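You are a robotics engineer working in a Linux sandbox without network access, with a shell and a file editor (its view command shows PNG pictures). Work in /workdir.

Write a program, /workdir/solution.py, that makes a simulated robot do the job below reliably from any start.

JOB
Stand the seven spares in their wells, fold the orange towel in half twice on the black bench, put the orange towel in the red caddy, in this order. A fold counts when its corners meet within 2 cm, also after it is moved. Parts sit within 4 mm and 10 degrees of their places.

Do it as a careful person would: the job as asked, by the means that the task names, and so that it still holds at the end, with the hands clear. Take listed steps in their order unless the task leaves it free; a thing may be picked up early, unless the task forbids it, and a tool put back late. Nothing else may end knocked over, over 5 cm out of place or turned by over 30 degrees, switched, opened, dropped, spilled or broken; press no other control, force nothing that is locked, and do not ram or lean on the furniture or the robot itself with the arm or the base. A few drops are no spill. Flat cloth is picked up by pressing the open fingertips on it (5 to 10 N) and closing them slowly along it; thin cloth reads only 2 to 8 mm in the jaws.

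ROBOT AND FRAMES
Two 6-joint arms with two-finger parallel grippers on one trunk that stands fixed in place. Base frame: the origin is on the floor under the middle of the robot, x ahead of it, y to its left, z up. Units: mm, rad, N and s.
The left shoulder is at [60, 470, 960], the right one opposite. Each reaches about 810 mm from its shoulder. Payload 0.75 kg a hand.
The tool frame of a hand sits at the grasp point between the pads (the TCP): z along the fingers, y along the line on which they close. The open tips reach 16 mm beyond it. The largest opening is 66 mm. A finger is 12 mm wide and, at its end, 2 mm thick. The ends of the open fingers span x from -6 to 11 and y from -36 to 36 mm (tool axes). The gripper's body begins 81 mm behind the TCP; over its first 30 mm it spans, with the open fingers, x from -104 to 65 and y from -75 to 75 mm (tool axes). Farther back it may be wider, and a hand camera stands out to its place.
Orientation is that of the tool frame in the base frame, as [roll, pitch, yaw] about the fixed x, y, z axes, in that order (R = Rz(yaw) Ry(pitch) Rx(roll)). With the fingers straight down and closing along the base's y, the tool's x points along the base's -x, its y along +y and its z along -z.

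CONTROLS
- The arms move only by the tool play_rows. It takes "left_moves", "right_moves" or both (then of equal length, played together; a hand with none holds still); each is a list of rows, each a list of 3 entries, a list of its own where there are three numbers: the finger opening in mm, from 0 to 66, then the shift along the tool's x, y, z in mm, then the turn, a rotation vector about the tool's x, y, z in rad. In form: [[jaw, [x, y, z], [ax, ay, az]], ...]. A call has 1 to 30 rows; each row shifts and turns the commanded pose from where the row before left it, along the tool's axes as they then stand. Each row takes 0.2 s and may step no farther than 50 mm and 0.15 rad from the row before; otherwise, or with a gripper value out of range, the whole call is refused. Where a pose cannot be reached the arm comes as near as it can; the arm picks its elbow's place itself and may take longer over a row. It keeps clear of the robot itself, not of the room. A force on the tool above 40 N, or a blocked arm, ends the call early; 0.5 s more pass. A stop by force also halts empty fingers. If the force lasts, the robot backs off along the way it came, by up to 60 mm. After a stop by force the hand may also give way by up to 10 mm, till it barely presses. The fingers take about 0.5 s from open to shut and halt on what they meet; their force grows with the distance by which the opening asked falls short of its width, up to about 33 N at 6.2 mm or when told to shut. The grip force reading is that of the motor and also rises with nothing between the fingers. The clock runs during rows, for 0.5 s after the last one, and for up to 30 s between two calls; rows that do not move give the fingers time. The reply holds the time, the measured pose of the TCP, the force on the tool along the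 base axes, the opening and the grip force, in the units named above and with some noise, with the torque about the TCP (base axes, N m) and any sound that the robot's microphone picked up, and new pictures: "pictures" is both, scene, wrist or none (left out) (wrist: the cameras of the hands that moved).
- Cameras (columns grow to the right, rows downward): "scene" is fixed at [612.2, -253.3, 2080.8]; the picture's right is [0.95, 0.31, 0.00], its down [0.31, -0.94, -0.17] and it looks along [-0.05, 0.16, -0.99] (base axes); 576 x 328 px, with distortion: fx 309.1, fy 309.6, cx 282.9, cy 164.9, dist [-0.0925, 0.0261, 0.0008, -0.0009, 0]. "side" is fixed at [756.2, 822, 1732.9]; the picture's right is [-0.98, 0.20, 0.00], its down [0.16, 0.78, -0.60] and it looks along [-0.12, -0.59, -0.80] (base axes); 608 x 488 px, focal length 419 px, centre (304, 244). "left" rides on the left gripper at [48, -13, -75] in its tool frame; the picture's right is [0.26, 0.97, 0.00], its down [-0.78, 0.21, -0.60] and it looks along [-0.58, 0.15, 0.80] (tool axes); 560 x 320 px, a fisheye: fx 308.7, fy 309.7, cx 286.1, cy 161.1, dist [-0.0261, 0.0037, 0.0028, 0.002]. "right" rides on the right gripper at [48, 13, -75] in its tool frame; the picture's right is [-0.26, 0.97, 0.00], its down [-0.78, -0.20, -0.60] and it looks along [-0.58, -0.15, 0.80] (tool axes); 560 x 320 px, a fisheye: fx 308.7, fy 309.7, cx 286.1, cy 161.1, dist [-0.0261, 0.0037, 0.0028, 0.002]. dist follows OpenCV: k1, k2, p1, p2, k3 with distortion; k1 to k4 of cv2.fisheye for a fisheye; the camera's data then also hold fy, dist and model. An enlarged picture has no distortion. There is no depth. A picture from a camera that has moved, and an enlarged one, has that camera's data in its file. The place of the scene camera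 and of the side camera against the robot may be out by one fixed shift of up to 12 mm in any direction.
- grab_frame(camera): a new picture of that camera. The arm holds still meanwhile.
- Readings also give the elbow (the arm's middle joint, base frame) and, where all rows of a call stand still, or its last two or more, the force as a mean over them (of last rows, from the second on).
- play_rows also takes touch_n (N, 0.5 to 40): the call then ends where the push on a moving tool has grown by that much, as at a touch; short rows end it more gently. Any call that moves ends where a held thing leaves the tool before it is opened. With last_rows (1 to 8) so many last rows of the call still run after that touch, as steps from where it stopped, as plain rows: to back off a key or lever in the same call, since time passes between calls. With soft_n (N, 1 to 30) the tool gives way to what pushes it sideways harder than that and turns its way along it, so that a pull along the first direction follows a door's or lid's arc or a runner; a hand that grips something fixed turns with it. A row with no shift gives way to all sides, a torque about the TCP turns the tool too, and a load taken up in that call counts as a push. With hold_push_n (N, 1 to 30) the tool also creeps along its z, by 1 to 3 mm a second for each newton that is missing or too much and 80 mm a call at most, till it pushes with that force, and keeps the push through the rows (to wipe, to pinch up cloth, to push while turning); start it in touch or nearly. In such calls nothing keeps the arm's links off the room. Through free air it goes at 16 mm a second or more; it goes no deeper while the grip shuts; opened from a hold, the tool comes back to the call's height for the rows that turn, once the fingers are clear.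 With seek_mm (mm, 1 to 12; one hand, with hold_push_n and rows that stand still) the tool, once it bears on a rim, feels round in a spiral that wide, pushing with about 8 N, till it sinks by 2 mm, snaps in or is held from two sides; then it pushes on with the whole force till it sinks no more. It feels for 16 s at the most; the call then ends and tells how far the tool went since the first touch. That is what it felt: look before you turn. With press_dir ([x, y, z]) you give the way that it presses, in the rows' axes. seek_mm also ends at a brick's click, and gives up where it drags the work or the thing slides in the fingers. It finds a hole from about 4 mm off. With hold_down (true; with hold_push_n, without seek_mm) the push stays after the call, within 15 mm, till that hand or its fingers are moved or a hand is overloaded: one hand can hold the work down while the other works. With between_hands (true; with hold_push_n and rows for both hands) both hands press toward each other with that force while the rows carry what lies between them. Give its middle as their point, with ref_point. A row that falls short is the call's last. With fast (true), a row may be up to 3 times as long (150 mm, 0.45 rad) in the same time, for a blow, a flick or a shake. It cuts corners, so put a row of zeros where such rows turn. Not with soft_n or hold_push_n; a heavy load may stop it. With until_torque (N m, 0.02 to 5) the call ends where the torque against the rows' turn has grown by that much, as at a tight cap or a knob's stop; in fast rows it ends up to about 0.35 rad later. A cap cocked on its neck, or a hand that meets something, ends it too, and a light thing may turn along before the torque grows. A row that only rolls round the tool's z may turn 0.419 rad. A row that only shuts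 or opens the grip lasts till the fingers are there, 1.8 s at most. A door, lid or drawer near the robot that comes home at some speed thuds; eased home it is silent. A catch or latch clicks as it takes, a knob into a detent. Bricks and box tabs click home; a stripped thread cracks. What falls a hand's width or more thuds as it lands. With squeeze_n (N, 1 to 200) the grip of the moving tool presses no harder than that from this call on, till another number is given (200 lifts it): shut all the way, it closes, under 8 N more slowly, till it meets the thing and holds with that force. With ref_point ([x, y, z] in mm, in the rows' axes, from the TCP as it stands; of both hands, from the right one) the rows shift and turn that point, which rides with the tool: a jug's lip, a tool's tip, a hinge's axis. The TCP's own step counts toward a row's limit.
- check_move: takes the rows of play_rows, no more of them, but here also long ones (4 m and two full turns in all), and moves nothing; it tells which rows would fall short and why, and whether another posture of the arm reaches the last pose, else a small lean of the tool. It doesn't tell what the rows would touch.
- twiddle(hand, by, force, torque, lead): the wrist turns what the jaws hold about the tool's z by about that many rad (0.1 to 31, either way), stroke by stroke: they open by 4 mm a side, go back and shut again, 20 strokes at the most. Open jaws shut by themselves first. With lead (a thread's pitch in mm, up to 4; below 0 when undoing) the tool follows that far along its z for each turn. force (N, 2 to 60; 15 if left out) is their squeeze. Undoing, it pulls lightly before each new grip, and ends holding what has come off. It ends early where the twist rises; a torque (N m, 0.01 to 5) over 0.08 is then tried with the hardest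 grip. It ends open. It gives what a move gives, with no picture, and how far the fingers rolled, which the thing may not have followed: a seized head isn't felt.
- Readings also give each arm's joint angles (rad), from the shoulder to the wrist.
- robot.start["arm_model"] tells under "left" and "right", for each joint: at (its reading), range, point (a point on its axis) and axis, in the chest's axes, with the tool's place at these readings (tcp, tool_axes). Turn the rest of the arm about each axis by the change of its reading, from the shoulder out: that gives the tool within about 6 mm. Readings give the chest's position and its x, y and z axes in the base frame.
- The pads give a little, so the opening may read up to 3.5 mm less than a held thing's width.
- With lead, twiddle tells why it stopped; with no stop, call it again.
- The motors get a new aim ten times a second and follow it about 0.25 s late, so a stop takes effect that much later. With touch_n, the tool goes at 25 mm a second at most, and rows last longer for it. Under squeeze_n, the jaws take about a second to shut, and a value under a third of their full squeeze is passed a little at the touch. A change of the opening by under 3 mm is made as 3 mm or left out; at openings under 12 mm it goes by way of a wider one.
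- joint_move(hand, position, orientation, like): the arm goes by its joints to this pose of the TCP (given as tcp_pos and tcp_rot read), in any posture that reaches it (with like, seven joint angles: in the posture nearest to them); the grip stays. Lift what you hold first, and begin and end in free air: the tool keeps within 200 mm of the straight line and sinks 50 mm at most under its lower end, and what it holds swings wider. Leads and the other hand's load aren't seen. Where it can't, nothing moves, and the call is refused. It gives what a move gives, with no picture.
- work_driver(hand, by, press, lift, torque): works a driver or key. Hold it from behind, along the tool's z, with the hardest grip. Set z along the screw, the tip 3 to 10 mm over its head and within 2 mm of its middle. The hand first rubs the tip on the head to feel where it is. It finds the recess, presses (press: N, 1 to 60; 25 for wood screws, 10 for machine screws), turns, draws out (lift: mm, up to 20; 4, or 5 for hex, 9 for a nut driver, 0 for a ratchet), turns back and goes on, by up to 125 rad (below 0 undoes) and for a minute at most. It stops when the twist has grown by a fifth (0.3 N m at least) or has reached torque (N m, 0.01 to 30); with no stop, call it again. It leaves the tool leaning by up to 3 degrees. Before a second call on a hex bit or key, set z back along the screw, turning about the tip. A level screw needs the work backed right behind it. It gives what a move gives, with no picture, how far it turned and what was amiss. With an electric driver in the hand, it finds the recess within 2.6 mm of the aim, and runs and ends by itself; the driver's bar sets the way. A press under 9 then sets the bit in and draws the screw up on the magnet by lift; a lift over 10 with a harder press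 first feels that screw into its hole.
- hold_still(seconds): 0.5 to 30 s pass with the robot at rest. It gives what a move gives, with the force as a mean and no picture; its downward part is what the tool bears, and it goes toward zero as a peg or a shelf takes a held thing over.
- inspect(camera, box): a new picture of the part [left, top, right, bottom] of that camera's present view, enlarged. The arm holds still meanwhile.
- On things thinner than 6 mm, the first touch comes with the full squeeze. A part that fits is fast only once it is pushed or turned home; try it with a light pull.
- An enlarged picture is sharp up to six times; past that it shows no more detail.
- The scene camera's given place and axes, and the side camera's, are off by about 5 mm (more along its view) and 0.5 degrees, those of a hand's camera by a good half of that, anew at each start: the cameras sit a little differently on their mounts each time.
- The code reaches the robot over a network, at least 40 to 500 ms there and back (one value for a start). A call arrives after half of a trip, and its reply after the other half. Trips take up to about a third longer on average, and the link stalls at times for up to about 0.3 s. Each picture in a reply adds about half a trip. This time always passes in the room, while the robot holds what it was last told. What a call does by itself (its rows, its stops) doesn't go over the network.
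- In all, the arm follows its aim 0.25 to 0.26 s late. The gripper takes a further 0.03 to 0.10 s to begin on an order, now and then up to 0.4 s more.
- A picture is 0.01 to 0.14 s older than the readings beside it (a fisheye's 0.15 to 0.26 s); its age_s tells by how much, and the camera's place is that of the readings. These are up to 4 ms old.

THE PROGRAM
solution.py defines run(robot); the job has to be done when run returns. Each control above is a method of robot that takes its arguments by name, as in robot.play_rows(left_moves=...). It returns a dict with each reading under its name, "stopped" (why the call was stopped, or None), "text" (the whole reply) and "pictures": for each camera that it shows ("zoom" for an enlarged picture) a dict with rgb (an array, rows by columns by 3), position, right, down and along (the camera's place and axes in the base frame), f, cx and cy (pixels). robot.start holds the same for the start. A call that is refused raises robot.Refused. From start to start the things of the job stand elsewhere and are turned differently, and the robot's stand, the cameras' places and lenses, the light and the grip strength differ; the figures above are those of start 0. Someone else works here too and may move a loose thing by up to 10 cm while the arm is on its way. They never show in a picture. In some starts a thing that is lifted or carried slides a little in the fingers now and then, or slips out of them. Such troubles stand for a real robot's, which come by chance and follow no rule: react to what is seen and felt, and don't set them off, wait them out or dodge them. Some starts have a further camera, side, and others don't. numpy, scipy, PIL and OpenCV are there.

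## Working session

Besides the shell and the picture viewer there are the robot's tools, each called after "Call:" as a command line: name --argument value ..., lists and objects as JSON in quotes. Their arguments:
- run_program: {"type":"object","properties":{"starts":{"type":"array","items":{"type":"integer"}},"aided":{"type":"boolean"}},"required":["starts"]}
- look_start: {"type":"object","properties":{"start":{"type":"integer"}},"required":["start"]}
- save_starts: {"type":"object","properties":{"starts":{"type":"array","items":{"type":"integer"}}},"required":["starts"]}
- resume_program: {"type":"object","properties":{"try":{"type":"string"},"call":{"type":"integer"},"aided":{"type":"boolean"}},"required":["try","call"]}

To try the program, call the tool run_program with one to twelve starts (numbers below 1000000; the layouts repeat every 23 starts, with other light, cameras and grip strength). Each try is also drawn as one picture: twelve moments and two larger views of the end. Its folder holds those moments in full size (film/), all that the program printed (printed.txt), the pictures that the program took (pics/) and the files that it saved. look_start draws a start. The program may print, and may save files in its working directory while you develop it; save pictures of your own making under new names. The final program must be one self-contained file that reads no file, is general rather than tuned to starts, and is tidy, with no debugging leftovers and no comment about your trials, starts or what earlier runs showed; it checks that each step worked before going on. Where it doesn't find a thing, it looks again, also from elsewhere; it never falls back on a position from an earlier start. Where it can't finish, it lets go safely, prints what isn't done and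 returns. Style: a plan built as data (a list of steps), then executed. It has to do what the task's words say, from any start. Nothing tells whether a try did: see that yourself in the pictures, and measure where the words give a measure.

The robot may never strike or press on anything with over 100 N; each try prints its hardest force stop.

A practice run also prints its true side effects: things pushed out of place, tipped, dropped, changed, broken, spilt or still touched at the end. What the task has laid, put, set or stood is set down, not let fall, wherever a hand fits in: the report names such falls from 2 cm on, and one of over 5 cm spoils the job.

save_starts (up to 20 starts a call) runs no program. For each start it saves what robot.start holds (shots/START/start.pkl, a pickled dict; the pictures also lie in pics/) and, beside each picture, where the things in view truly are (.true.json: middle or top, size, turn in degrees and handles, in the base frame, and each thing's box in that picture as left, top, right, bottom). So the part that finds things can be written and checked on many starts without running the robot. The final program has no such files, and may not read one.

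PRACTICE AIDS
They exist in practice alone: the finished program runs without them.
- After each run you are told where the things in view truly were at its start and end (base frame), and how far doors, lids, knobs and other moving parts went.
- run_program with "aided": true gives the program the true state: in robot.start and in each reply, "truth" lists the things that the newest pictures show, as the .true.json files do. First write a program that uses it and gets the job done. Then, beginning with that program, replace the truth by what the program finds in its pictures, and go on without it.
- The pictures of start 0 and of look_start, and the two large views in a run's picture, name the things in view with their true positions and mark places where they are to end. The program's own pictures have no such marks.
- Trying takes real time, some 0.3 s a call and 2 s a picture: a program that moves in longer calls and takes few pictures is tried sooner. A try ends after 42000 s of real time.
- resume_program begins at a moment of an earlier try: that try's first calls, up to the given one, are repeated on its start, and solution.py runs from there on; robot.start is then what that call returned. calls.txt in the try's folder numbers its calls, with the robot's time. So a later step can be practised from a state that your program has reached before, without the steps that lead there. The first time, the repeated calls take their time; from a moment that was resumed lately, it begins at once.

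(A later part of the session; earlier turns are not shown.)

```bash
cd /workdir && cat src/20_edges.py | sed -n 60,147p; sed -n 85,156p src/37_spotting.py
```

```text
        self.seen = in_sight(view, pixels)
        self.origin, self.normal = pixels, np.column_stack([-along[:, 1], along[:, 0]])
        offsets = np.arange(-reach - 1.5, reach + 1.6, 0.5)
        grid = pixels[:, None] + self.normal[:, None] * offsets[:, None]
        strips = [sample(tones(view), grid + along[:, None] * s) for s in (-1.5, 0.0, 1.5)]
        profile = sum(strips) / 3
        across = np.linalg.norm(profile[:, 2:] - profile[:, :-2], axis=-1)
        aslant = np.linalg.norm(strips[2] - strips[0], axis=-1)[:, 1:-1] / 3
        before, here, after = across[:, :-2], across[:, 1:-1], across[:, 2:]
        peak = (here >= before) & (here > after) & in_sight(view, grid[:, 2:-2])
        power = peak * step_power(here - 1.2 * aslant[:, 1:-1], profile[:, 2:-2, 0])
        best = np.argsort(-power, axis=1)[:, :self.CHOICES]
        fine = offsets[2:-2] + 0.25 * (after - before) / np.maximum(2 * here - before - after, 1e-6)
        self.offset = np.clip(np.take_along_axis(fine, best, 1), -reach - 1, reach + 1)
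        self.power = np.take_along_axis(power, best, 1) * self.seen[:, None]

    def gaps(self, pixels):
        return np.sum((pixels - self.origin) * self.normal, axis=1)

    def pull(self, pixels, blur):
        """For each point, the offset that the steps near it ask for, and how firmly."""
        weight = self.power * np.exp(-0.5 * ((self.offset - self.gaps(pixels)[:, None]) / blur) ** 2)
        best = np.argmax(weight, axis=1)[:, None]
        return np.take_along_axis(self.offset, best, 1)[:, 0], np.take_along_axis(weight, best, 1)[:, 0]


class Fit:
    """The pose that lays a model's edges on the steps in a picture.

    edges(eye) gives the model's points and tangents as seen from a place in the model's axes.
    freedom holds, column by column, one standard deviation of each nudge that the anchor may take.
    """

    PROBE = np.array([0.01, 0.01, 0.01, 1e-4, 1e-4, 1e-4])

    def __init__(self, view, edges, anchor, freedom, reaches=(8, 4, 2.5), guess=None):
        x = np.linalg.lstsq(freedom, (guess or anchor).minus(anchor), rcond=None)[0]
        for reach in reaches:
            pose = anchor.nudged(freedom @ x)
            points, tangents = edges(pose.inverse()(view.pose.p))
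            probe = EdgeProbe(view, pose(points), tangents @ pose.R.T, reach)
            for blur in (reach * 0.6, reach * 0.4, reach * 0.3):
                pose = anchor.nudged(freedom @ x)
                pixels = view.pixels(pose(points))
                goal, weight = probe.pull(pixels, blur)
                gap = probe.gaps(pixels)
                slope = np.column_stack([probe.gaps(view.pixels(pose.nudged(step)(points))) - gap
                                         for step in np.diag(self.PROBE)]) / self.PROBE
                firm = slope.T * weight / (2 * blur) ** 2
                self.firmness, self.push = firm @ slope, firm @ (goal - gap)
                normal = np.eye(len(x)) + freedom.T @ self.firmness @ freedom
                step = np.linalg.solve(normal, freedom.T @ self.push - x)
                x = x + step
        self.view, self.pose = view, anchor.nudged(freedom @ x)
        self.push = self.push - self.firmness @ freedom @ step
        self.share = float(probe.seen.mean())
        self.score = float(weight.sum() / max(probe.seen.sum(), 20))
        self.spread = freedom @ np.linalg.inv(normal) @ freedom.T
        self.strain = length(x)


def loose(x=0.0, y=0.0, z=0.0, tilt=0.0, spin=0.0):
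    """Freedom for a Fit: standard deviations in mm and rad along the base axes."""
    sigma = np.array([x, y, z, tilt, tilt, spin])
    return np.diag(sigma)[:, sigma > 0]


def best_nudge(view, image, points, weights, anchor, freedom, credit, rounds=10, count=800):
    """Random search for the pose at which the weighted samples of an image at a model's points sum highest.

    Points out of sight are given this much credit.
    """
    random = np.random.default_rng(0)
    arms, size = points @ anchor.R.T, freedom.shape[1]
    mean, root = np.zeros(size), 1.3 * np.eye(size)
    for _ in range(rounds):
        x = mean + random.standard_normal((count, size)) @ root.T
        x[0] = mean
        six = x @ freedom.T
        moved = anchor.p + six[:, None, :3] + arms @ Rotation.from_rotvec(six[:, 3:]).as_matrix().transpose(0, 2, 1)
        pixels = view.pixels(moved)
        values = np.where(in_sight(view, pixels), sample(image, pixels), credit * np.sign(weights))
        score = values @ weights - 0.002 * np.sum(x * x, axis=1)
        elite = x[np.argsort(-score)[:count // 12]]
        mean, root = elite.mean(axis=0), np.linalg.cholesky(1.3 * np.cov(elite.T) + 1e-6 * np.eye(size))
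    return anchor.nudged(freedom @ mean)


    return np.sum(strengths * seen, axis=1) / np.maximum(seen.sum(axis=1), 0.7 * len(points))


def hide_behind(view, shape, pose):
    """Marks what a spare hides of a picture."""
    outline = cv2.convexHull(np.round(view.pixels(pose(shape.creases[0]))).astype(np.int32))
    cv2.polylines(cv2.fillConvexPoly(view.hidden, outline, 1), [outline], True, 1, 5)


def fit_spare(view, shape, anchor, freedom, colour_weight=0.5):
    """The best fit of a spare near where it is expected, with its likeness by edges and colours."""
    scale = view.focal[0] / length(shape.middle(anchor) - view.pose.p)
    finest = max(2.5, 1.6 * scale)
    reaches = [reach for reach in (24, 14, 8, 5) if 1.6 * finest < reach < 2 * scale * length(freedom[:2])]
    fit = Fit(view, shape.edges, anchor, freedom, reaches + [1.6 * finest, finest])
    colour = float(colour_match(view, shape, fit.pose)[0]) ** colour_weight
    score = fit.score
    if abs(fit.pose.R[2, 2]) < 0.3:  # a seam or a stripe looks like a lying spare, but runs on past its ends
        beyond = (fit.pose * Pose(UP * way * (shape.height + 8)) for way in (-1, 1))
        score -= 0.7 * max(Fit(view, shape.edges, pose, loose(1.5, 1.5), [1.6 * finest, finest]).score for pose in beyond)
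    fit.likeness = max(score, 0) * colour * min(fit.share / 0.6, 1) / shape.clearness
    return fit


def refit_spare(view, shape, pose, slack, colour_weight=0.5):
    """Fits a spare near a pose; unless that is plain, also as if it leaned on the cloth."""
    def leaning(lean):
        about_middle = carried(pose.p - shape.middle(pose))
        freedom = about_middle @ loose(slack, slack, 1.5, 0.02 + length(lean) / 5, 0.06)
        fit = fit_spare(view, shape, pose.nudged(about_middle[:, 3:] @ lean), freedom, colour_weight)
        fit.likeness *= 1 - 2 * length(lean)
        return fit

    fits = [leaning(np.zeros(3))]
    if pose.R[2, 2] > 0.8 and fits[0].likeness < 0.45:
        fits += [leaning(0.08 * level(way)) for way in np.arange(6) * math.pi / 3]
    return max(fits, key=lambda fit: fit.likeness)


def spot_spare(view, shape, places, stances, count=4):
    """The best fits of a spare that rests in one of these stances on any of these places, best first."""
    found, pixels = [], view.pixels(places + 25 * UP)
    places, pixels = places[view.holds(pixels)], pixels[view.holds(pixels)]
    if len(places) == 0:
        return []
    far = float(np.median(np.linalg.norm(places - view.pose.p, axis=1)))
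    slack = int(np.clip(round(1.6 * view.focal[0] / far), 1, 5))
    maps = edge_maps(view, slack)
    busy = cv2.blur(np.sort(maps[:, ::3, ::3], axis=0)[-1] ** 2, (9 * slack, 9 * slack))
    places = places[busy[(pixels[:, 1] / 3).astype(int), (pixels[:, 0] / 3).astype(int)] > 0.06]
    cells = np.floor(places[:, :2] / min(far / 6, 100)) @ [1, 1000]
    for cell in np.unique(cells):
        middle = places[cells == cell].mean(axis=0)
        shifts = places[cells == cell] - middle
        for rest in shape.rests(stances):
            pose = rest.shifted(middle)
            scores = edge_match(view, maps, shape, pose, shifts)
            best = np.argsort(-scores)[:12]
            if scores[best[0]] > 0.3:
                scores = scores[best] * colour_match(view, shape, pose, shifts[best])
                found.append((scores.max(), pose.shifted(shifts[best[np.argmax(scores)]])))
    fits = []
    for _, pose in sorted(found, key=lambda f: -f[0]):
        if sum(length(shape.middle(pose) - shape.middle(fit.pose)) < 20 for fit in fits) < 2:
            freedom = carried(pose.p - shape.middle(pose)) @ loose(2.5, 2.5, 1.5, 0.02, 0.1)
            fits.append(fit_spare(view, shape, pose, freedom, 1.0))
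            if len(fits) == 2 * count:
                break
    fits += [refit_spare(view, shape, fit.pose, 4.0, 1.0) for fit in sorted(fits, key=lambda fit: -fit.likeness)[:1]]
    return sorted(fits, key=lambda fit: -fit.likeness)
```

```bash
cd /workdir && cat src/86_handling.py
```

```text
# ---------------------------------------------------------------- handling the spares

OVER_ALL = 135.0  # height of the grasp point at which the fingertips pass over any spare


def nearest_twin(shape, pose, like):
    """Of the poses in which the spare looks the same, the one turned most like another."""
    if shape.round:
        local = pose.R.T @ like.R
        return pose * Pose(R=about_z(math.atan2(local[1, 0] - local[0, 1], local[0, 0] + local[1, 1])))
    return max(twins(shape, pose), key=lambda twin: np.trace(twin.R.T @ like.R))


def travel(work, arm, tool):
    """Takes the hand over everything in its way to a pose, so high that a held spare could slide without touching."""
    rig, boxes, start = work.rig, hand_boxes(arm.width), arm.goal
    rig.park(*[other for other in rig.arms if other is not arm])
    points, lowest, sweeps = obstacles(work, work.held and work.hop.name), work.bench + OVER_ALL, [(boxes, 0, 20)]
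    if work.held:
        shape, lowest = SPARES[work.hop.name], min(start.p[2], tool.p[2])
        load, slide = work.held(shape.spots[0]), shape.top(start * work.held) - start.p[2] + 16
        sweeps.append((np.array([[load.min(axis=0), load.max(axis=0)]]), slide, 6))
    for height in lowest + np.arange(0, 200, 8):
        ends = [arm.raised(end, max(height - end.p[2], 0)) for end in (start, tool)]
        poses = [arm.from_polar(polar) for polar in np.linspace(arm.polar(ends[0]), arm.polar(ends[1]), 30)]
        if all(clearance(work, arm, pose.shifted(-UP * drop), body, points) > room
               for body, drop, room in sweeps for pose in poses):
            break
    speed, sinks = 110.0 if work.held else 200.0, ends[1].p[2] > tool.p[2] + 3
    if ends[0].p[2] > start.p[2] + 3:
        rig.line(arm, ends[0], speed, rest=0)
    rig.swing(arm, ends[1] if sinks else tool, speed, rest=0 if sinks else 2)
    if sinks:
        rig.line(arm, tool, 0.7 * speed, rest=2)


def rise(work, arm):
    """Lifts a hand clear of everything on the bench."""
    if arm.pose.p[2] < work.bench + OVER_ALL - 10:
        work.rig.line(arm, arm.raised(arm.pose, work.bench + OVER_ALL - arm.pose.p[2]), 100.0)


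def viewpoint(work, arm, tool, target):
    """A pose above all spares, turned about like the tool, from which the hand's camera sees the target well."""
    boxes, points = hand_boxes(OPEN), obstacles(work)
    facing = heading(np.cross(tool.R[:, 1], UP))
    pitch = np.clip(math.asin(tool.R[:, 2] @ level(facing)), -0.4, 0.4)
    for facing, pitch in ((facing, pitch), (facing, pitch - 0.25), (heading(arm.outward(target)), 0.0),
                          (heading(arm.outward(target)), 0.55)):
        R = hand_axes(facing, level(facing) * pitch)
        camera, sight = R @ (arm.mount.p * [1, 0, 1]), R @ [-0.4, 0, 1]
        pose = Pose(target - camera + sight * (work.bench + OVER_ALL + camera[2] - target[2]) / sight[2], R)
        if arm.ease(pose) > 0 and clearance(work, arm, pose, boxes, points) > 10:
            break
    return pose


def sight_spare(work, arm, name, reach):
    """Looks with the hand's camera for a spare round the place where it is expected; returns its fit or None."""
    return recognise(work, work.rig.look(arm), name, places_near(work, SPARES[name].middle(work.spares[name]), reach))


def check_hold(work, view):
    """Finds how the spare sits in the fingers, in which it may have slid, and marks what it hides of the picture."""
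    tool, shape, whole = work.hop.arm.pose, SPARES[work.hop.name], copy.copy(view)
    whole.hidden = None

    def slid(slide, tilt, pivot=Pose()):
        anchor = (tool * pivot * Pose(R=turn([0, tilt, 0])) * pivot.inverse() * work.held).shifted(-UP * slide)
        freedom = carried(anchor.p - tool.p) @ in_axes(tool.R) @ np.diag([2.0, 1.5, 1.5, 0.015, 0.035, 0.03])
        return fit_spare(whole, shape, anchor, freedom)

    fits = [slid(slide, tilt) for slide in (0, 6, 12, 19, 26, 33, -6, -12) for tilt in (0, -0.12, 0.12)]
    if not likeliest(fits, 0.38 if shape.round else 0.55):
        fits += [slid(slide, tilt) for slide in (0, 7) for tilt in np.arange(-1.5, 1.6, 0.15)]
        fits += [slid(slide, tilt, Pose(work.held.p)) for slide in (0, 7) for tilt in np.arange(-0.6, 0.65, 0.1)]
    best = likeliest(fits, max(1.2 * fits[0].likeness + 0.02, LIKELY)) or fits[0]
    note("hold", fits.index(best), best.likeness, best.share, (tool.inverse() * best.pose).minus(work.held) * [1, 1, 1, 57, 57, 57])
    tag(what="held", name=work.hop.name, fit=(best.pose.p, best.pose.R))
    if best.likeness > LIKELY:
        work.held = tool.inverse() * best.pose
    hide_behind(view, shape, best.pose)


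def sight_grasp(work):
    """Looks at the spare that is to be taken and returns the hand's pose for that."""
    _, arm, name, grasp, start, _ = work.hop
    if not sight_spare(work, arm, name, 24):
        give_up_place(work, name, f"the {name} isn't where it was seen")
    tool = work.spares[name] * grasp
    if length(tool.minus(start * grasp) * [1, 1, 1, 50, 50, 50]) > 20 or arm.ease(tool) < -0.06:
        work.misses.append((name, SPARES[name].middle(start)))
        raise Mishap(f"the {name} lies otherwise than it seemed")
    return tool


def just_over(work, tool):
    """The pose over a grasp at which the fingertips clear the spare."""
    name = work.hop.name
    return work.hop.arm.raised(tool, SPARES[name].top(work.spares[name]) + 28 - tool.p[2])


def pick_up(work, hop):
    """Looks at the spare from close by, takes it and lifts it a little."""
    rig, arm, name, shape = work.rig, hop.arm, hop.name, SPARES[hop.name]
    work.hop, work.spares[name], arm.jaw = hop, hop.start, jaw_for(shape, hop.grasp)
    travel(work, arm, viewpoint(work, arm, hop.start * hop.grasp, shape.middle(hop.start)))
    tool = sight_grasp(work)
    travel(work, arm, just_over(work, tool))
    if tool.R[2, 0] > -0.25:
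        tool = sight_grasp(work)
    rig.follow({arm: arm.swing_to(just_over(work, tool), tool)}, 60.0)
    rig.settle({arm: tool}, 2.0, 2)
    note("at", arm.pose.minus(tool) * [1, 1, 1, 57, 57, 57])
    work.verified.add(name)
    rig.grip([arm], 0.0, squeeze_n=25 if shape.round else 14)
    note("shut", arm.width, rig.reply[arm.name + "_grasp_force"], arm.pose.minus(tool) * [1, 1, 1, 57, 57, 57])
    if not 2 < arm.width < width_in(shape, hop.grasp) + 4:
        give_up_place(work, name, f"the fingers missed the {name}")
    grasp = work.spares[name].inverse() * arm.pose
    square = Pose(R=about_z(0 if shape.round else -wrap(heading(grasp.R[:, 1]), math.pi / 2)))
    work.held, arm.least_width = (square * grasp).inverse(), min(0.5 * arm.width, 12)
    work.held.p[1] -= work.held(UP * grasp.p[2])[1]
    rig.line(arm, arm.raised(tool, 32), 80.0, rest=2)
    check_hold(work, rig.look(arm))


def let_go(work):
    """Opens the fingers round a spare that rests, and lifts them clear of it."""
    rig, arm, name, shape = work.rig, work.hop.arm, work.hop.name, SPARES[work.hop.name]
    work.spares[name], work.held, tool = arm.pose * work.held, None, arm.pose
    rig.grip([arm], jaw_for(shape, work.hop.grasp), 2)
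    rig.line(arm, just_over(work, tool), 70.0, rest=0)
    travel(work, arm, viewpoint(work, arm, tool, shape.middle(work.spares[name])))


def misplacement(work, place):
    """How far the held spare is from this pose."""
    return (work.hop.arm.pose * work.held).minus(place)


def check_load(work, place):
    """Looks whether the spare can be put on a place as it is now held, and returns the picture."""
    arm, name, view = work.hop.arm, work.hop.name, work.rig.look(work.hop.arm)
    check_hold(work, view)
    tool = place * work.held.inverse()
    if arm.ease(tool) < -0.06 or clearance(work, arm, tool, hand_boxes(arm.width), obstacles(work, name)) < -4:
        raise Mishap(f"the {name} slid in the fingers")
    return view


def carry_over(work, place, height):
    """Takes the held spare to this height over a place and returns a picture of it there."""
    travel(work, work.hop.arm, work.hop.arm.raised(place * work.held.inverse(), height))
    return check_load(work, place)


def steer(work, place, height, speed):
    """Moves the held spare to a height over a place."""
    arm = work.hop.arm
    foot = (arm.goal * work.held).nudged(-misplacement(work, place)).shifted(UP * height)
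    work.rig.line(arm, foot * work.held.inverse(), speed, rest=2)
    note("steer", height, misplacement(work, place) * [1, 1, 1, 57, 57, 57], arm.force)


def inch(work, aside, drop):
    """Lowers the held spare and swings its foot aside from the wrist, whose joints stick least."""
    arm, goal = work.hop.arm, work.hop.arm.goal
    wrist = Pose(goal(-UP * arm.link.hand))
    lever = goal(work.held.p) - wrist.p
    swing = np.cross(UP, aside) / lever[2]
    pose = wrist * Pose(R=turn(swing)) * wrist.inverse() * goal
    work.rig.line(arm, pose.shifted(-UP * (drop + np.cross(swing, lever)[2])), 30.0, rest=0, touching=True)


def feel_in(work, place):
    """Lowers the held spare in small steps, keeping it over a well; tells whether its foot passed the rim."""
    arm, free = work.hop.arm, work.hop.arm.force[2]
    for step in range(14):
        error = misplacement(work, place)[:3]
        note("inch", error, arm.force)
        if error[2] < WELL_DEPTH - 5:
            return True
        if arm.force[2] > free + 5:
            return False
        aligned = length(error[:2]) < 0.7 + 0.1 * step or abs(error[2] - WELL_DEPTH - 1) > 3.5
        inch(work, -0.8 * at_height(error, 0) * (error[2] > WELL_DEPTH - 2), 2.5 * aligned)
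    return False


def set_down(work, place):
    """Carries the held spare to a free place and lets it go once it bears."""
    rig, arm, name = work.rig, work.hop.arm, work.hop.name
    carry_over(work, place, 30)
    steer(work, place, 6, 50.0)
    rig.press(arm, 2.5, 7)
    note("down", misplacement(work, place) * [1, 1, 1, 57, 57, 57], arm.force)
    let_go(work)
    fit = sight_spare(work, arm, name, 70)
    if not fit or abs(math.acos(min(fit.pose.R[2, 2], 1)) - math.acos(min(place.R[2, 2], 1))) > 0.06:
        work.bad_spots.append(place.p)


def sight_well(work, view, near):
    """The held spare's pose in its well, as this picture shows the rack."""
    fit = Fit(view, caddy_edges, work.caddy, work.survey.freedom(view, work.caddy.p, work.caddy_key, loose(1, 1, 0.5)))
    tag(caddy=(fit.pose.p, fit.pose.R))
    note("well", fit.score, fit.share, fit.strain, fit.pose(well_mouth(work.hop.name)) - work.caddy(well_mouth(work.hop.name)))
    if fit.score < 0.1 + 0.04 * min(fit.strain, 2.5):
        raise Mishap("the caddy isn't where it was seen")
    return nearest_twin(SPARES[work.hop.name], seat_of(fit.pose, work.hop.name), near)


def insert(work):
    """Carries the held spare to its well, feels it in and lets it go once it stands on the well's floor."""
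    rig, arm, name = work.rig, work.hop.arm, work.hop.name
    place = sight_well(work, carry_over(work, work.hop.goal, WELL_DEPTH + 26), work.hop.goal)
    for attempt in range(12):
        steer(work, place, WELL_DEPTH + 8, 40.0)
        place = sight_well(work, check_load(work, place), place)
        upright = length(misplacement(work, place)[3:]) < 0.07 + 0.01 * attempt
        if upright and feel_in(work, place.shifted(0.7 * math.sqrt(max(attempt - 1, 0)) * level(2.4 * attempt))):
            inch(work, np.zeros(3), misplacement(work, place)[2] - 8)
            rig.press(arm, 3, 7)
            if misplacement(work, place)[2] > 3:
                check_hold(work, rig.look(arm))
            note("in", attempt, misplacement(work, place) * [1, 1, 1, 57, 57, 57], arm.force)
            if misplacement(work, place)[2] < 5 + attempt / 4:
                let_go(work)
                confirm_seat(work, rig.look(arm), name)
                return
        rig.line(arm, arm.pose.shifted(UP * (WELL_DEPTH + 18 - misplacement(work, place)[2])), 50.0)
    raise Mishap(f"the {name} didn't go into its well")


def confirm_seat(work, view, name):
    """Notes whether a picture shows the spare upright and all the way down in its well."""
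    seat = seat_of(work.caddy, name)
    for other in work.seated - {name}:
        if length(work.spares[other].p - view.pose.p) < length(seat.p - view.pose.p):
            hide_behind(view, SPARES[other], work.spares[other])
    fit, *proud = [fit_spare(view, SPARES[name].in_well(), seat.shifted(UP * height), loose(1.5, 1.5, 1.5, 0.025, 0.04), 0.25)
                   for height in (0, 14, WELL_DEPTH)]
    good = likeliest([fit, *proud], 1.1 * LIKELY) is fit and fit.strain < 4.5
    tag(what="seat", name=name, fit=(fit.pose.p, fit.pose.R))
    note("seat", name, good, fit.likeness, fit.share, fit.strain, fit.pose.minus(seat) * [1, 1, 1, 57, 57, 57])
    if good:
        work.seated.add(name)
        work.spares[name] = seat
    else:
        work.seated.discard(name)
    return good


def inspect_seat(work, name):
    """Looks from close by whether a spare stands in its well."""
    arm, target = rack_arm(work), SPARES[name].middle(seat_of(work.caddy, name))
    arm.jaw, across_row = OPEN, heading(arm.outward(target) + 2 * work.caddy.R[:, 1]) + work.dither(0.1)
    travel(work, arm, viewpoint(work, arm, Pose(R=hand_axes(across_row)), target))
    return confirm_seat(work, work.rig.look(arm), name)


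def lay_aside(work):
    """Puts the held spare down on a free spot, the way up that it was taken."""
    _, arm, name, _, start, _ = work.hop
    spot, boxes, points = free_spot(work, name, [arm], 450), hand_boxes(OPEN), obstacles(work, name)
    place = Pose(spot.p + start.p - on_surfaces(work, start.p), start.R)
    turned = [place.nudged(np.append(np.zeros(5), angle)) for angle in np.radians(range(0, 360, 15))]
    set_down(work, min(turned, key=lambda pose: awkwardness(work, arm, pose * work.held.inverse(), boxes, points)))


def seat_spare(work, name):
    """Brings a spare to its well, by as many carries as that takes; a neighbour that is in the way goes first."""
    for carries in range(8):
        if name in work.seated:
            return
        take_stock(work)
        seat = seat_of(work.caddy, name)
        if name in work.verified and length(work.spares.get(name, seat).p - seat.p) < 30 and inspect_seat(work, name):
            return
        if name not in work.spares:
            search_from_hands(work, name)
        apart = {other: length(pose.p - work.spares[name].p) for other, pose in work.spares.items()}
        queue = [other for other in sorted(apart, key=apart.get) if apart[other] < 150 and other not in work.seated]
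        hop = next(filter(None, (next_hop(work, other, 6 + 3 * carries) for other in queue)), None)
        if not hop:
            give_up_place(work, name, f"no hand can get at the {name}")
        note("HOP", hop.name, hop.arm.name, hop.cost, hop.start, hop.goal, hop.grasp)
        pick_up(work, hop)
        if length(hop.goal.p - seat_of(work.caddy, hop.name).p) < 1:
            insert(work)
        else:
            set_down(work, hop.goal)
    raise Mishap(f"the {name} isn't in its well yet")


def check_seats(work):
    """Looks at each well, and seats a spare again that doesn't stand in it."""
    check_caddy(work)
    amiss = [name for name in SPARES if not inspect_seat(work, name)]
    for name in amiss:
        seat_spare(work, name)
    if amiss and work.attempt < 4:
        raise Mishap(f"the {' and the '.join(amiss)} had to be seated again")


def check_spares_stayed(work):
    """Looks whether the spares still stand in their wells, and draws the arms back."""
    amiss = [name for name in SPARES if not inspect_seat(work, name)]
    work.rig.park(*work.arms)
    if amiss:
        raise Mishap(f"the {' and the '.join(amiss)} can't be seen in the well")
```

```bash
cd /workdir && cat src/84_hops.py src/82_stock.py
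```

```text
# ---------------------------------------------------------------- planning how to carry a spare

FINGER_GAP = 8.0
STAND = np.array([130.0, 200.0, -125.0])  # the front, side and top of the robot's stand, from a shoulder
Hop = collections.namedtuple("Hop", "cost arm name grasp start goal")


def obstacles(work, but=None):
    """Points on the caddy and on the spares."""
    rack = [(x, y, RACK_TOP) for x in np.arange(-165, 166, 7.5) for y in np.arange(RACK_EDGE, CADDY_HALF[1], 7.5)]
    corners = np.column_stack([CORNER_SIGNS * CADDY_HALF, np.full(4, CADDY_RIM)])
    rim = [line_edge(corners[i - 1], corners[i], 6)[0] for i in range(4)]
    things = [pose(SPARES[name].spots[0]) for name, pose in work.spares.items() if name != but]
    return np.concatenate([work.caddy(np.concatenate([rack, *rim]))] + things)


def clearance(work, arm, tool, boxes, points):
    """How far a hand at this pose stays from the points, the bench, the towel's wrinkles and the robot's stand."""
    corners = tool(box_corners(boxes))
    stand = np.max((corners - arm.link.shoulder) * [1, np.sign(arm.link.shoulder[1]), 1] - STAND, axis=1)
    near = np.all((points > corners.min(axis=0) - 25) & (points < corners.max(axis=0) + 25), axis=1)
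    height = corners[:, 2].min() - work.bench
    if height < 30 and work.towel.depth(corners[corners[:, 2] < work.bench + height + 5]).max() > -10:
        height = max(height - 10, min(height - 5, -2))
    return min(box_gap(boxes, tool.inverse()(points[near])), stand.min(), height + 3)


def width_in(shape, grasp):
    """How wide the spare is where the fingers pass it."""
    if not shape.round:
        return 2 * float(np.abs(grasp.R[:2, 1]) @ shape.half)
    return 2 * max(max(band[2:4]) for band in shape.bands if band[1] > grasp.p[2] - 17)


def jaw_for(shape, grasp):
    return min(OPEN, width_in(shape, grasp) + 2 * FINGER_GAP)


def awkwardness(work, arm, tool, boxes, points):
    """The cost of working at this pose; infinite where the arm can't take it or the hand doesn't fit."""
    if abs(tool.R[2, 1]) > 0.3 or tool.R[2, 2] > -0.1 or arm.ease(tool) < 0:
        return np.inf
    ease, spin = arm.ease(tool, arm.raised(tool, 90)), arm.polar(tool)[5]
    room = clearance(work, arm, tool, boxes, points) if ease >= 0 and abs(spin) < 2.4 else 0
    lean = math.acos(min(-tool.R[2, 2], 1)) + 2 * abs(tool.R[2, 1])
    return np.inf if room < 1 else 10 * max(0.12 - ease, 0) + 0.2 * spin ** 2 + 8 / min(room, 20) + lean * (1.5 * lean + 0.5)


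def twins(shape, pose, any_turn=False):
    """The poses, turned about its own axis, in which a spare looks the same."""
    count = 24 if shape.round or any_turn else 4 if shape.half[0] == shape.half[1] else 2
    return [pose * Pose(R=about_z(2 * math.pi * i / count)) for i in range(count)]


def grasps(shape, pose):
    """Ways to hold a spare that rests at this pose, as poses of the tool in the spare's axes, each with a cost."""
    upright = pose.R[2, 2] > 0.8
    pitches = range(0, 81, 10) if upright else range(-170, 181, 10)
    sides = [0] if shape.round else [side * 90 + skew for side in range(len(set(shape.half))) for skew in (0, -20, 20)]
    holds = [(shape.grip_height if upright else shape.height * (0.6 + 0.25 * pose.R[2, 2]), 0, 0.0)]
    holds += [(shape.height - 8, 0, 2.0), (shape.height - 8, 9, 4.0)] if upright else [
        (holds[0][0], 8, 0.5), (holds[0][0], 12, 2.5), (shape.grip_height, 8, 0.5)]
    for (height, short, cost), pitch, side in itertools.product(holds, np.radians(pitches), np.radians(sides)):
        grasp = Pose(UP * height, hand_axes(side, level(side) * pitch)) * Pose(-UP * short)
        yield grasp, cost + 10 * abs(wrap(side, math.pi / 2))


def plan_hop(work, name, goals, arms):
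    """The easiest way for one of these arms to take a spare to one of these poses, or None."""
    shape, points, best = SPARES[name], obstacles(work, name), None
    starts = twins(shape, work.spares[name])
    for arm, (grasp, cost) in itertools.product(arms, grasps(shape, work.spares[name])):
        boxes, ends = hand_boxes(jaw_for(shape, grasp)), []
        for poses in (starts, goals):
            if cost < (best.cost if best else np.inf):
                costs = [awkwardness(work, arm, pose * grasp, boxes, points) for pose in poses]
                cost += min(costs)
                ends.append(poses[int(np.argmin(costs))])
        if cost < (best.cost if best else np.inf):
            best = Hop(cost, arm, name, grasp, *ends)
    return best


def free_spot(work, name, arms, radius):
    """A flat place to put a spare down, clear of the others and about this far from each of these arms."""
    places = places_in_reach(work, 8.0)
    on_towel = work.towel.depth(places)
    radii = np.array([arm.radius(places) for arm in arms])
    cost = np.max(np.abs(radii - radius) / 70 + 10 * ramp(radii, 620, 680), axis=0)
    cost += 6 * ramp(work.top.depth(places), 80, 20) + 6 * ramp(np.abs(on_towel), 42, 26)
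    cost += 8 * ramp(Outline.rectangle(work.caddy, 2 * CADDY_HALF).depth(places), -90, -30)
    cost[on_towel > 0] += 5 * work.roughness(places[on_towel > 0])
    for other, pose in work.spares.items():
        cost += 6 * (other != name) * ramp(np.linalg.norm(places - SPARES[other].middle(pose), axis=1), 150, 50)
    for spot in work.bad_spots:
        cost += 2 * ramp(np.linalg.norm(places - spot, axis=1), 60, 20)
    return Pose(places[np.argmin(cost)])


def hop_aside(work, name, arm, takers, radius, any_turn=False):
    """The easiest way for an arm to stand a spare on a free spot about this far from the arms that are to take it on."""
    shape, spot = SPARES[name], free_spot(work, name, takers, radius)
    return plan_hop(work, name, twins(shape, spot, True) if shape.round or any_turn else handy_turns(work, spot), [arm])


def hop_to_turn(work, name, arm):
    """The easiest way for an arm to lay a fallen spare down anew, close by and with its top not toward the arm."""
    shape, spot = SPARES[name], free_spot(work, name, [arm], 430)
    angles = heading(arm.outward(spot.p)) + np.arange(-2, 3) + work.dice.uniform(-0.2, 0.2)
    lying = [spot * Pose(R=about_z(angle)) * rest for angle in angles for rest in shape.stances["lying"]]
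    return plan_hop(work, name, sum((twins(shape, goal) for goal in lying), []), [arm])


def next_hop(work, name, bearable):
    """The next carry on a spare's way to its well: into it, toward the arm that serves the rack, or to a handier stance."""
    upright, rack = work.spares[name].R[2, 2] > 0.8, rack_arm(work)
    direct = plan_hop(work, name, twins(SPARES[name], seat_of(work.caddy, name)), work.arms) if upright else None
    if direct and direct.cost < bearable:
        return direct
    relays = [hop_aside(work, name, arm, {arm, rack}, 470 if arm is rack else 560) for arm in work.arms]
    hop = min(filter(None, relays), key=lambda hop: hop.cost + 3 * (hop.arm is not rack), default=direct)
    arms = sorted(work.arms, key=lambda arm: arm is not rack)
    for arm in arms:
        hop = hop or hop_aside(work, name, arm, [arm], 450, any_turn=True)
    for arm in arms:
        hop = hop or (None if upright else hop_to_turn(work, name, arm))
    return hop


def handy_turns(work, spot):
    """A carton's poses on a spot with a side about square to the arm that serves the rack."""
    bearing = heading(rack_arm(work).outward(spot.p))
    return [spot * Pose(R=about_z(bearing + quarter * math.pi / 2 + skew)) for quarter in range(4) for skew in (0, -0.2, 0.2)]


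def rack_arm(work):
    return min(work.arms, key=lambda arm: arm.radius(work.caddy.p))


# ---------------------------------------------------------------- taking stock

ARM_REACH = 830.0
FALLEN = ["lying", "upside down"]


def seat_of(caddy, name):
    return caddy * Pose(at_height(well_mouth(name), CADDY_FLOOR))


def on_surfaces(work, points):
    """The points dropped onto what lies under them: the bench, the towel, the caddy's floor or its rack."""
    points, local = np.array(points, float), work.caddy.inverse()(points)[..., :2]
    in_well = np.any([np.linalg.norm(local - well_mouth(name)[:2], axis=-1) < 6 for name in WELLS], axis=0)
    in_caddy = np.where((local[..., 1] > RACK_EDGE) & ~in_well, RACK_TOP, CADDY_FLOOR)
    points[..., 2] = work.bench + np.where(np.all(np.abs(local) < CADDY_HALF, axis=-1), in_caddy,
                                           CLOTH * (work.towel.depth(points) > 0))
    return points


def places_near(work, centre, radius, step=3.5):
    grid = Plan(Pose(centre), (radius, radius), step).points.reshape(-1, 3)
    return on_surfaces(work, grid[np.linalg.norm(grid - centre, axis=1) <= radius])


def places_in_reach(work, step):
    places = places_near(work, work.top.middle, length(BENCH_SIZE) / 2 + 60, step)
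    nearest = np.min([arm.radius(places) for arm in work.arms], axis=0)
    return places[(work.top.depth(places) > -35) & (nearest < ARM_REACH)]


def look_over(work, points):
    """An overhead picture of these points and of what stands on them, with the arms out of the way."""
    work.rig.park(*work.rig.arms)
    points = np.atleast_2d(points)
    return work.rig.overview(np.concatenate([points + [x, y, z] for x, y in 30 * CORNER_SIGNS for z in (0, 90)]))


def without_caddy(work, view):
    """The picture with the caddy's edges hidden, so that they aren't taken for those of a spare."""
    view, caddy = copy.copy(view), work.caddy
    view.hidden = np.array(getattr(view, "hidden", np.zeros(view.rgb.shape[:2], np.uint8)))
    points, tangents = caddy_edges(caddy.inverse()(view.pose.p))
    starts, ends = (np.round(view.pixels(caddy(points + step * tangents))).astype(int) for step in (-3, 3))
    widths = np.ceil(2.5 * view.focal[0] / np.linalg.norm(caddy(points) - view.pose.p, axis=1)).astype(int)
    for start, end, width in zip(*(column[view.holds(starts, -30)].tolist() for column in (starts, ends, widths))):
        cv2.line(view.hidden, start, end, 1, width)
    return view


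def search_spare(work, view, name, places):
    """Fits of a spare as it is expected and, unless that is plain, on these places; weighed by how likely they are."""
    shape, view, fits = SPARES[name], without_caddy(work, view), []
    if name in work.spares:
        fits.append(refit_spare(view, shape, work.spares[name], 4.0))
        fits[0].likeness *= 1.1
    for stances, odds in ((["standing"], 1.0), (FALLEN, 0.8 if name in work.verified else 0.6)):
        if not likeliest(vacant(work, name, fits), 0.55 * odds):
            for fit in spot_spare(view, shape, places, stances, 4 + len(places) // 10000):
                misses = sum(other == name and length(shape.middle(fit.pose) - place) < 20 for other, place in work.misses)
                strayed = name not in work.verified and on_surfaces(work, fit.pose.p)[2] > work.bench
                fit.likeness *= odds * 0.7 ** (misses + strayed + (work.top.depth(shape.middle(fit.pose)) < 0))
                fits.append(fit)
    return fits


def vacant(work, name, fits):
    """Those fits of a spare that don't lie where another one is."""
    taken = [SPARES[other].middle(pose) for other, pose in work.spares.items() if other != name]
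    return [fit for fit in fits if all(length((SPARES[name].middle(fit.pose) - place)[:2]) > 15 for place in taken)]


def recognise(work, view, name, places, least=LIKELY):
    """Notes where a picture shows a spare, and returns its fit or None."""
    best = likeliest(vacant(work, name, search_spare(work, view, name, places)), least)
    if best:
        work.spares[name] = nearest_twin(SPARES[name], best.pose, work.spares.get(name, best.pose))
    return best


def give_up_place(work, name, why):
    """Stops believing that a spare is where it was seen."""
    work.misses.append((name, SPARES[name].middle(work.spares.pop(name))))
    raise Mishap(why)


def likeliest(fits, least):
    return max((fit for fit in fits if fit.likeness >= least), key=lambda fit: fit.likeness, default=None)


def best_together(fits):
    """Of each spare's fits, the one that makes all spares most likely together, with no two in one place."""
    names, spots, table = list(fits), [], {}
    for row, name in enumerate(names):
        for fit in sorted(fits[name], key=lambda fit: -fit.likeness):
            spots.append(SPARES[name].middle(fit.pose)[:2])
            table.setdefault((row, next(i for i, spot in enumerate(spots) if length(spot - spots[-1]) < 24)), fit)
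    gains = np.zeros((len(names), len(spots)))
    for cell, fit in table.items():
        gains[cell] = math.sqrt(fit.likeness)
    return {names[cell[0]]: table[cell] for cell in zip(*linear_sum_assignment(-gains)) if cell in table}


def forget_unverified(work):
    work.spares = {name: pose for name, pose in work.spares.items() if name in work.verified}


def find_missing(work):
    """Searches all of the bench from overhead for the spares whose places aren't known for sure."""
    forget_unverified(work)
    view, places, fits = look_over(work, places_in_reach(work, 40.0)), places_in_reach(work, 4.0), {}
    for name in SPARES:
        if name not in work.spares:
            least = LIKELY * min(0.8 + 0.3 * sum(other == name for other, _ in work.misses), 1.8)
            fits[name] = [fit for fit in vacant(work, name, search_spare(work, view, name, places)) if fit.likeness >= least]
    for name, fit in best_together(fits).items():
        note("found", name, (fit.likeness, fit.pose))
        work.spares[name] = fit.pose


def take_stock(work):
    """Looks from overhead where the caddy and the towel are, and the spares that aren't in their wells yet."""
    check_caddy(work)
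    find_towel(work)
    work.spares.update({name: seat_of(work.caddy, name) for name in work.seated})
    expected = {name: SPARES[name].middle(pose) for name, pose in work.spares.items() if name not in work.seated}
    if expected:
        view = look_over(work, on_surfaces(work, list(expected.values())))
        for name, place in expected.items():
            if not recognise(work, view, name, places_near(work, place, 15)):
                note("stock", name, None)
                del work.spares[name]
    if len(work.spares) < len(SPARES):
        find_missing(work)


def sweep_views(work):
    """Pictures of the bench from the hands' cameras, one after another, each with the point that it looks at."""
    for arm in work.arms:
        work.rig.park(*[other for other in work.rig.arms if other is not arm])
        middle = heading(work.top.middle - arm.link.shoulder)
        for swing, radius in itertools.product(np.arange(-1.2, 1.3, 0.4), (380, 640)):
            target = at_height(arm.link.shoulder + radius * level(middle + swing), work.bench)
            pose = aimed(arm, target + 340 * UP - 130 * arm.outward(target), target)
            if work.top.depth(target) > -60 and arm.ease(pose) > 0 and in_free_air(work, arm, pose):
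                work.rig.swing(arm, pose, rest=2)
                yield work.rig.look(arm), target


def search_from_hands(work, name):
    """Looks for a spare with the hands' cameras, from several places over the bench."""
    forget_unverified(work)
    places, fits = places_in_reach(work, 4.0), []
    for view, target in sweep_views(work):
        fits += vacant(work, name, search_spare(work, view, name, places[np.linalg.norm(places - target, axis=1) < 220]))
        if likeliest(fits, 2.2 * LIKELY):
            break
    best = likeliest(fits, 1.2 * LIKELY)
    note("sweep", name, best and (best.likeness, best.pose))
    if not best:
        work.misses.clear()
        raise Mishap(f"the {name} was not found")
    work.spares[name] = best.pose
    work.verified.add(name)
    find_missing(work)
```

```bash
cd /workdir && sed -n 1,75p src/35_spares.py; grep -n "def sample" -A5 src/10_geometry.py; cat src/50_kinematics.py; ls runs/083_start257 runs/083_start251
```

```text
# ---------------------------------------------------------------- the spares
# A spare's axes: origin in the middle of its foot, z toward its top.

COLOURS = ("blue", "green", "red", "yellow", "pale", "grey")


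class Shape:
    """A spare's looks: edges to fit, and surface spots with their colours."""

    clearness = 1.0  # how much of its edges a picture shows
    buried = -1.0  # the height up to which a well hides it

    def in_well(self):
        shape = copy.copy(self)
        shape.buried = WELL_DEPTH + 1
        return shape

    def middle(self, pose):
        return pose(UP * self.height / 2)

    def top(self, pose):
        return float(pose(self.spots[0])[:, 2].max())

    def rests(self, stances):
        """Its poses on a level surface in these stances, turned every way that looks different."""
        poses = []
        for stance in stances:
            period = self.period(stance)
            count = max(1, int(round(period / math.radians(10 if stance == "lying" else 15))))
            poses += [Pose(R=about_z(period * i / count)) * pose for pose in self.stances[stance] for i in range(count)]
        return poses

    def facing(self, points, eye):
        """Which surface points the shape itself doesn't hide from the eye."""
        ray = points[:, None] + unit(eye - points)[:, None] * np.array([1, 2, 4, 7, 10, 14, 19, 25, 33, 44.0])[:, None]
        return ~self.inside(ray).any(axis=1) & (points[:, 2] > self.buried)

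    def edges(self, eye):
        points, tangents = joined([self.creases] + self.flanks(eye))
        shown = self.facing(points, eye)
        return points[shown], tangents[shown]

    def patches(self, eye):
        """The spots in sight, their normals, their colours and their shares of the outline's area."""
        points, areas, colours = self.spots
        share = np.maximum(np.sum(areas * unit(eye - points), axis=1), 0) * self.facing(points, eye)
        shown = share > 0
        return points[shown], unit(areas[shown]), colours[shown], share[shown] / share.sum()

    def lying(self, roll, lift):
        return Pose([-self.height / 2, 0, lift], turn([0, math.pi / 2, 0]) @ about_z(roll))


class Turned(Shape):
    """A round spare. Each band is (low z, high z, low radius, high radius, colour of its side, colour of its top)."""

    round = True

    def __init__(self, grip_height, *bands, clearness=1.0):
        self.bands, self.grip_height, self.clearness = bands, grip_height, clearness
        self.height, self.radius = bands[-1][1], max(band[2] for band in bands)
        self.half = np.full(2, self.radius)
        rings = {(z, r) for low, high, r0, r1, _, _ in bands for z, r in ((low, r0), (high, r1))}
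        self.creases = joined([ring_edge([0, 0, z], r, 3.0) for z, r in sorted(rings)])
        spots = []
        for (low, high, r0, r1, side, top), above in zip(bands, [band[2] for band in bands[1:]] + [0]):
            spots += self.band_spots((r0, low), (r1, high), side)
            if top:
                spots += self.band_spots((r1, high), (above, high), top)
        self.spots = joined(spots + self.band_spots((0, 0), (bands[0][2], 0), bands[0][4]))
        self.stances = {"standing": [Pose()], "lying": [self.lying(0, self.radius)],
                        "upside down": [Pose([0, 0, self.height], turn([0, math.pi, 0]))]}

    def period(self, stance):
        return 2 * math.pi if stance == "lying" else 0.0
164:def sample(image, pixels):
165-    """Bilinear samples of an image at a 2-D array of pixels."""
166-    pixels = np.asarray(pixels, np.float32)
167-    return cv2.remap(image, pixels[..., 0], pixels[..., 1], cv2.INTER_LINEAR, borderMode=cv2.BORDER_REPLICATE)
168-
169-
# ---------------------------------------------------------------- arm kinematics

class Linkage:
    """The geometry of one arm: waist, shoulder, elbow and a three-axis wrist."""

    def __init__(self, model, chest):
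        joints = [i for i, (low, high) in enumerate(model["range"]) if high > low]
        undo, points, axes = Pose(chest), [], []
        for i in joints:
            point, axis = np.array(model["point"][i]), unit(model["axis"][i])
            points.append(undo(point))
            axes.append(np.round(undo.R @ axis))
            back = turn(-axis * model["at"][i])
            undo = undo * Pose(point - back @ point, back)
        self.points = np.array(points)
        self.signs, self.axes = np.sum(axes, axis=1), np.abs(axes)
        self.limits = np.sort(np.array(model["range"])[joints] * self.signs[:, None])
        self.tcp = undo(model["tcp"])
        self.shoulder = self.points[1]
        self.upper = self.points[2] - self.points[1]
        self.fore = length(self.points[4] - self.points[2])
        self.hand = length(self.tcp - self.points[4])
        self.span = length(self.upper) + self.fore

    def chain(self, q):
        """The tool's pose, and each joint's place and axis, at these joint angles."""
        pose, points, axes = Pose(), [], []
        for point, axis, angle in zip(self.points, self.axes, q):
            points.append(pose(point))
            axes.append(pose.R @ axis)
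            R = turn(axis * angle)
            pose = pose * Pose(point - R @ point, R)
        return pose * Pose(self.tcp), np.array(points), np.array(axes)

    def forward(self, q):
        return self.chain(q)[0]

    def jacobian(self, q, point=None):
        pose, points, axes = self.chain(q)
        return np.vstack([np.cross(axes, (pose.p if point is None else point) - points).T, axes.T])

    def inverse(self, pose):
        """Joint angles for a tool pose, with the elbow up and the wrist bent downward."""
        wrist = pose.p - self.hand * pose.R[:, 2] - self.shoulder
        upper, slant = length(self.upper), math.atan2(self.upper[0], self.upper[2])
        far = float(np.clip(length(wrist), 60.0, self.span - 2))
        bend = math.acos((far ** 2 - upper ** 2 - self.fore ** 2) / (2 * upper * self.fore))
        lift = math.atan2(self.fore * math.sin(bend), upper + self.fore * math.cos(bend))
        waist, elbow = heading(wrist), bend + slant
        shoulder = math.atan2(length(wrist[:2]), wrist[2]) - lift - slant
        W = (about_z(waist) @ turn([0, shoulder + elbow, 0])).T @ pose.R
        return np.array([waist, shoulder, elbow, math.atan2(W[1, 2], W[0, 2]),
                         math.acos(np.clip(W[2, 2], -1, 1)), math.atan2(W[2, 1], -W[2, 0])])

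    def ease(self, pose):
        """How far the pose is from the limits of the arm, in rad; negative where it can't be held well."""
        q = self.inverse(pose)
        stretch = (self.span - 8 - length(pose.p - self.hand * pose.R[:, 2] - self.shoulder)) / 100
        return float(min(np.min(q - self.limits[:, 0]) - 0.12, np.min(self.limits[:, 1] - q) - 0.12,
                         q[4] - 0.2, 1.9 - abs(q[3]), stretch))


runs/083_start251:
calls.txt
film
film.png
pics
printed.txt
solution.py

runs/083_start257:
calls.txt
film
film.png
pics
printed.txt
solution.py
```

View /workdir/runs/083_start257/film.png

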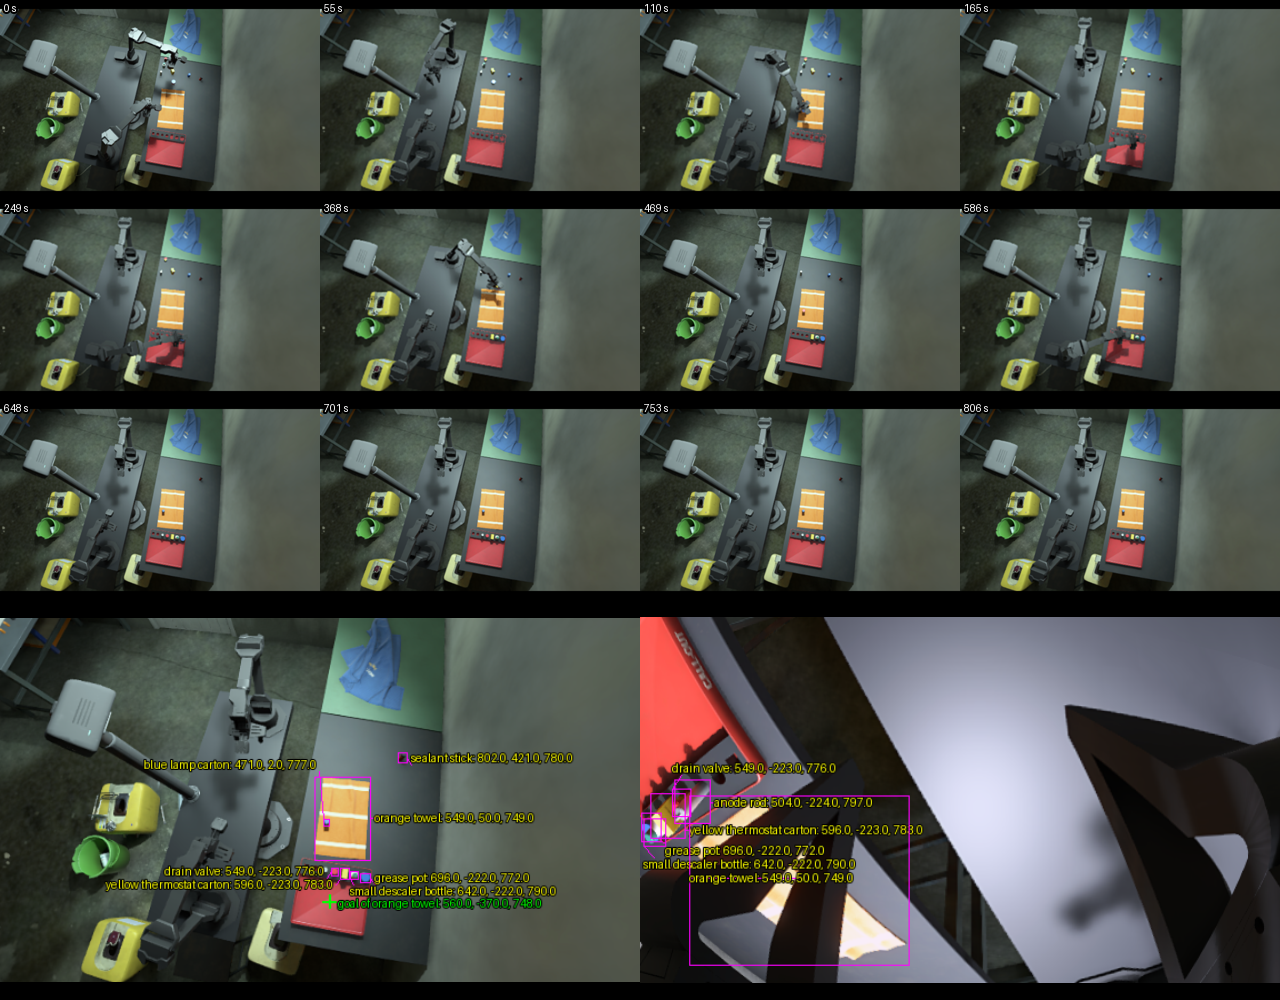

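Call:
save_starts --starts '[251,257,259]'

```text
shots/251: start.pkl, pics/000_scene.true.json, pics/000_right.true.json, pics/000_left.true.json, pics/000_side.true.json
shots/257: start.pkl, pics/000_scene.true.json, pics/000_right.true.json, pics/000_left.true.json, pics/000_side.true.json
shots/259: start.pkl, pics/000_scene.true.json, pics/000_right.true.json, pics/000_left.true.json, pics/000_side.true.json
```

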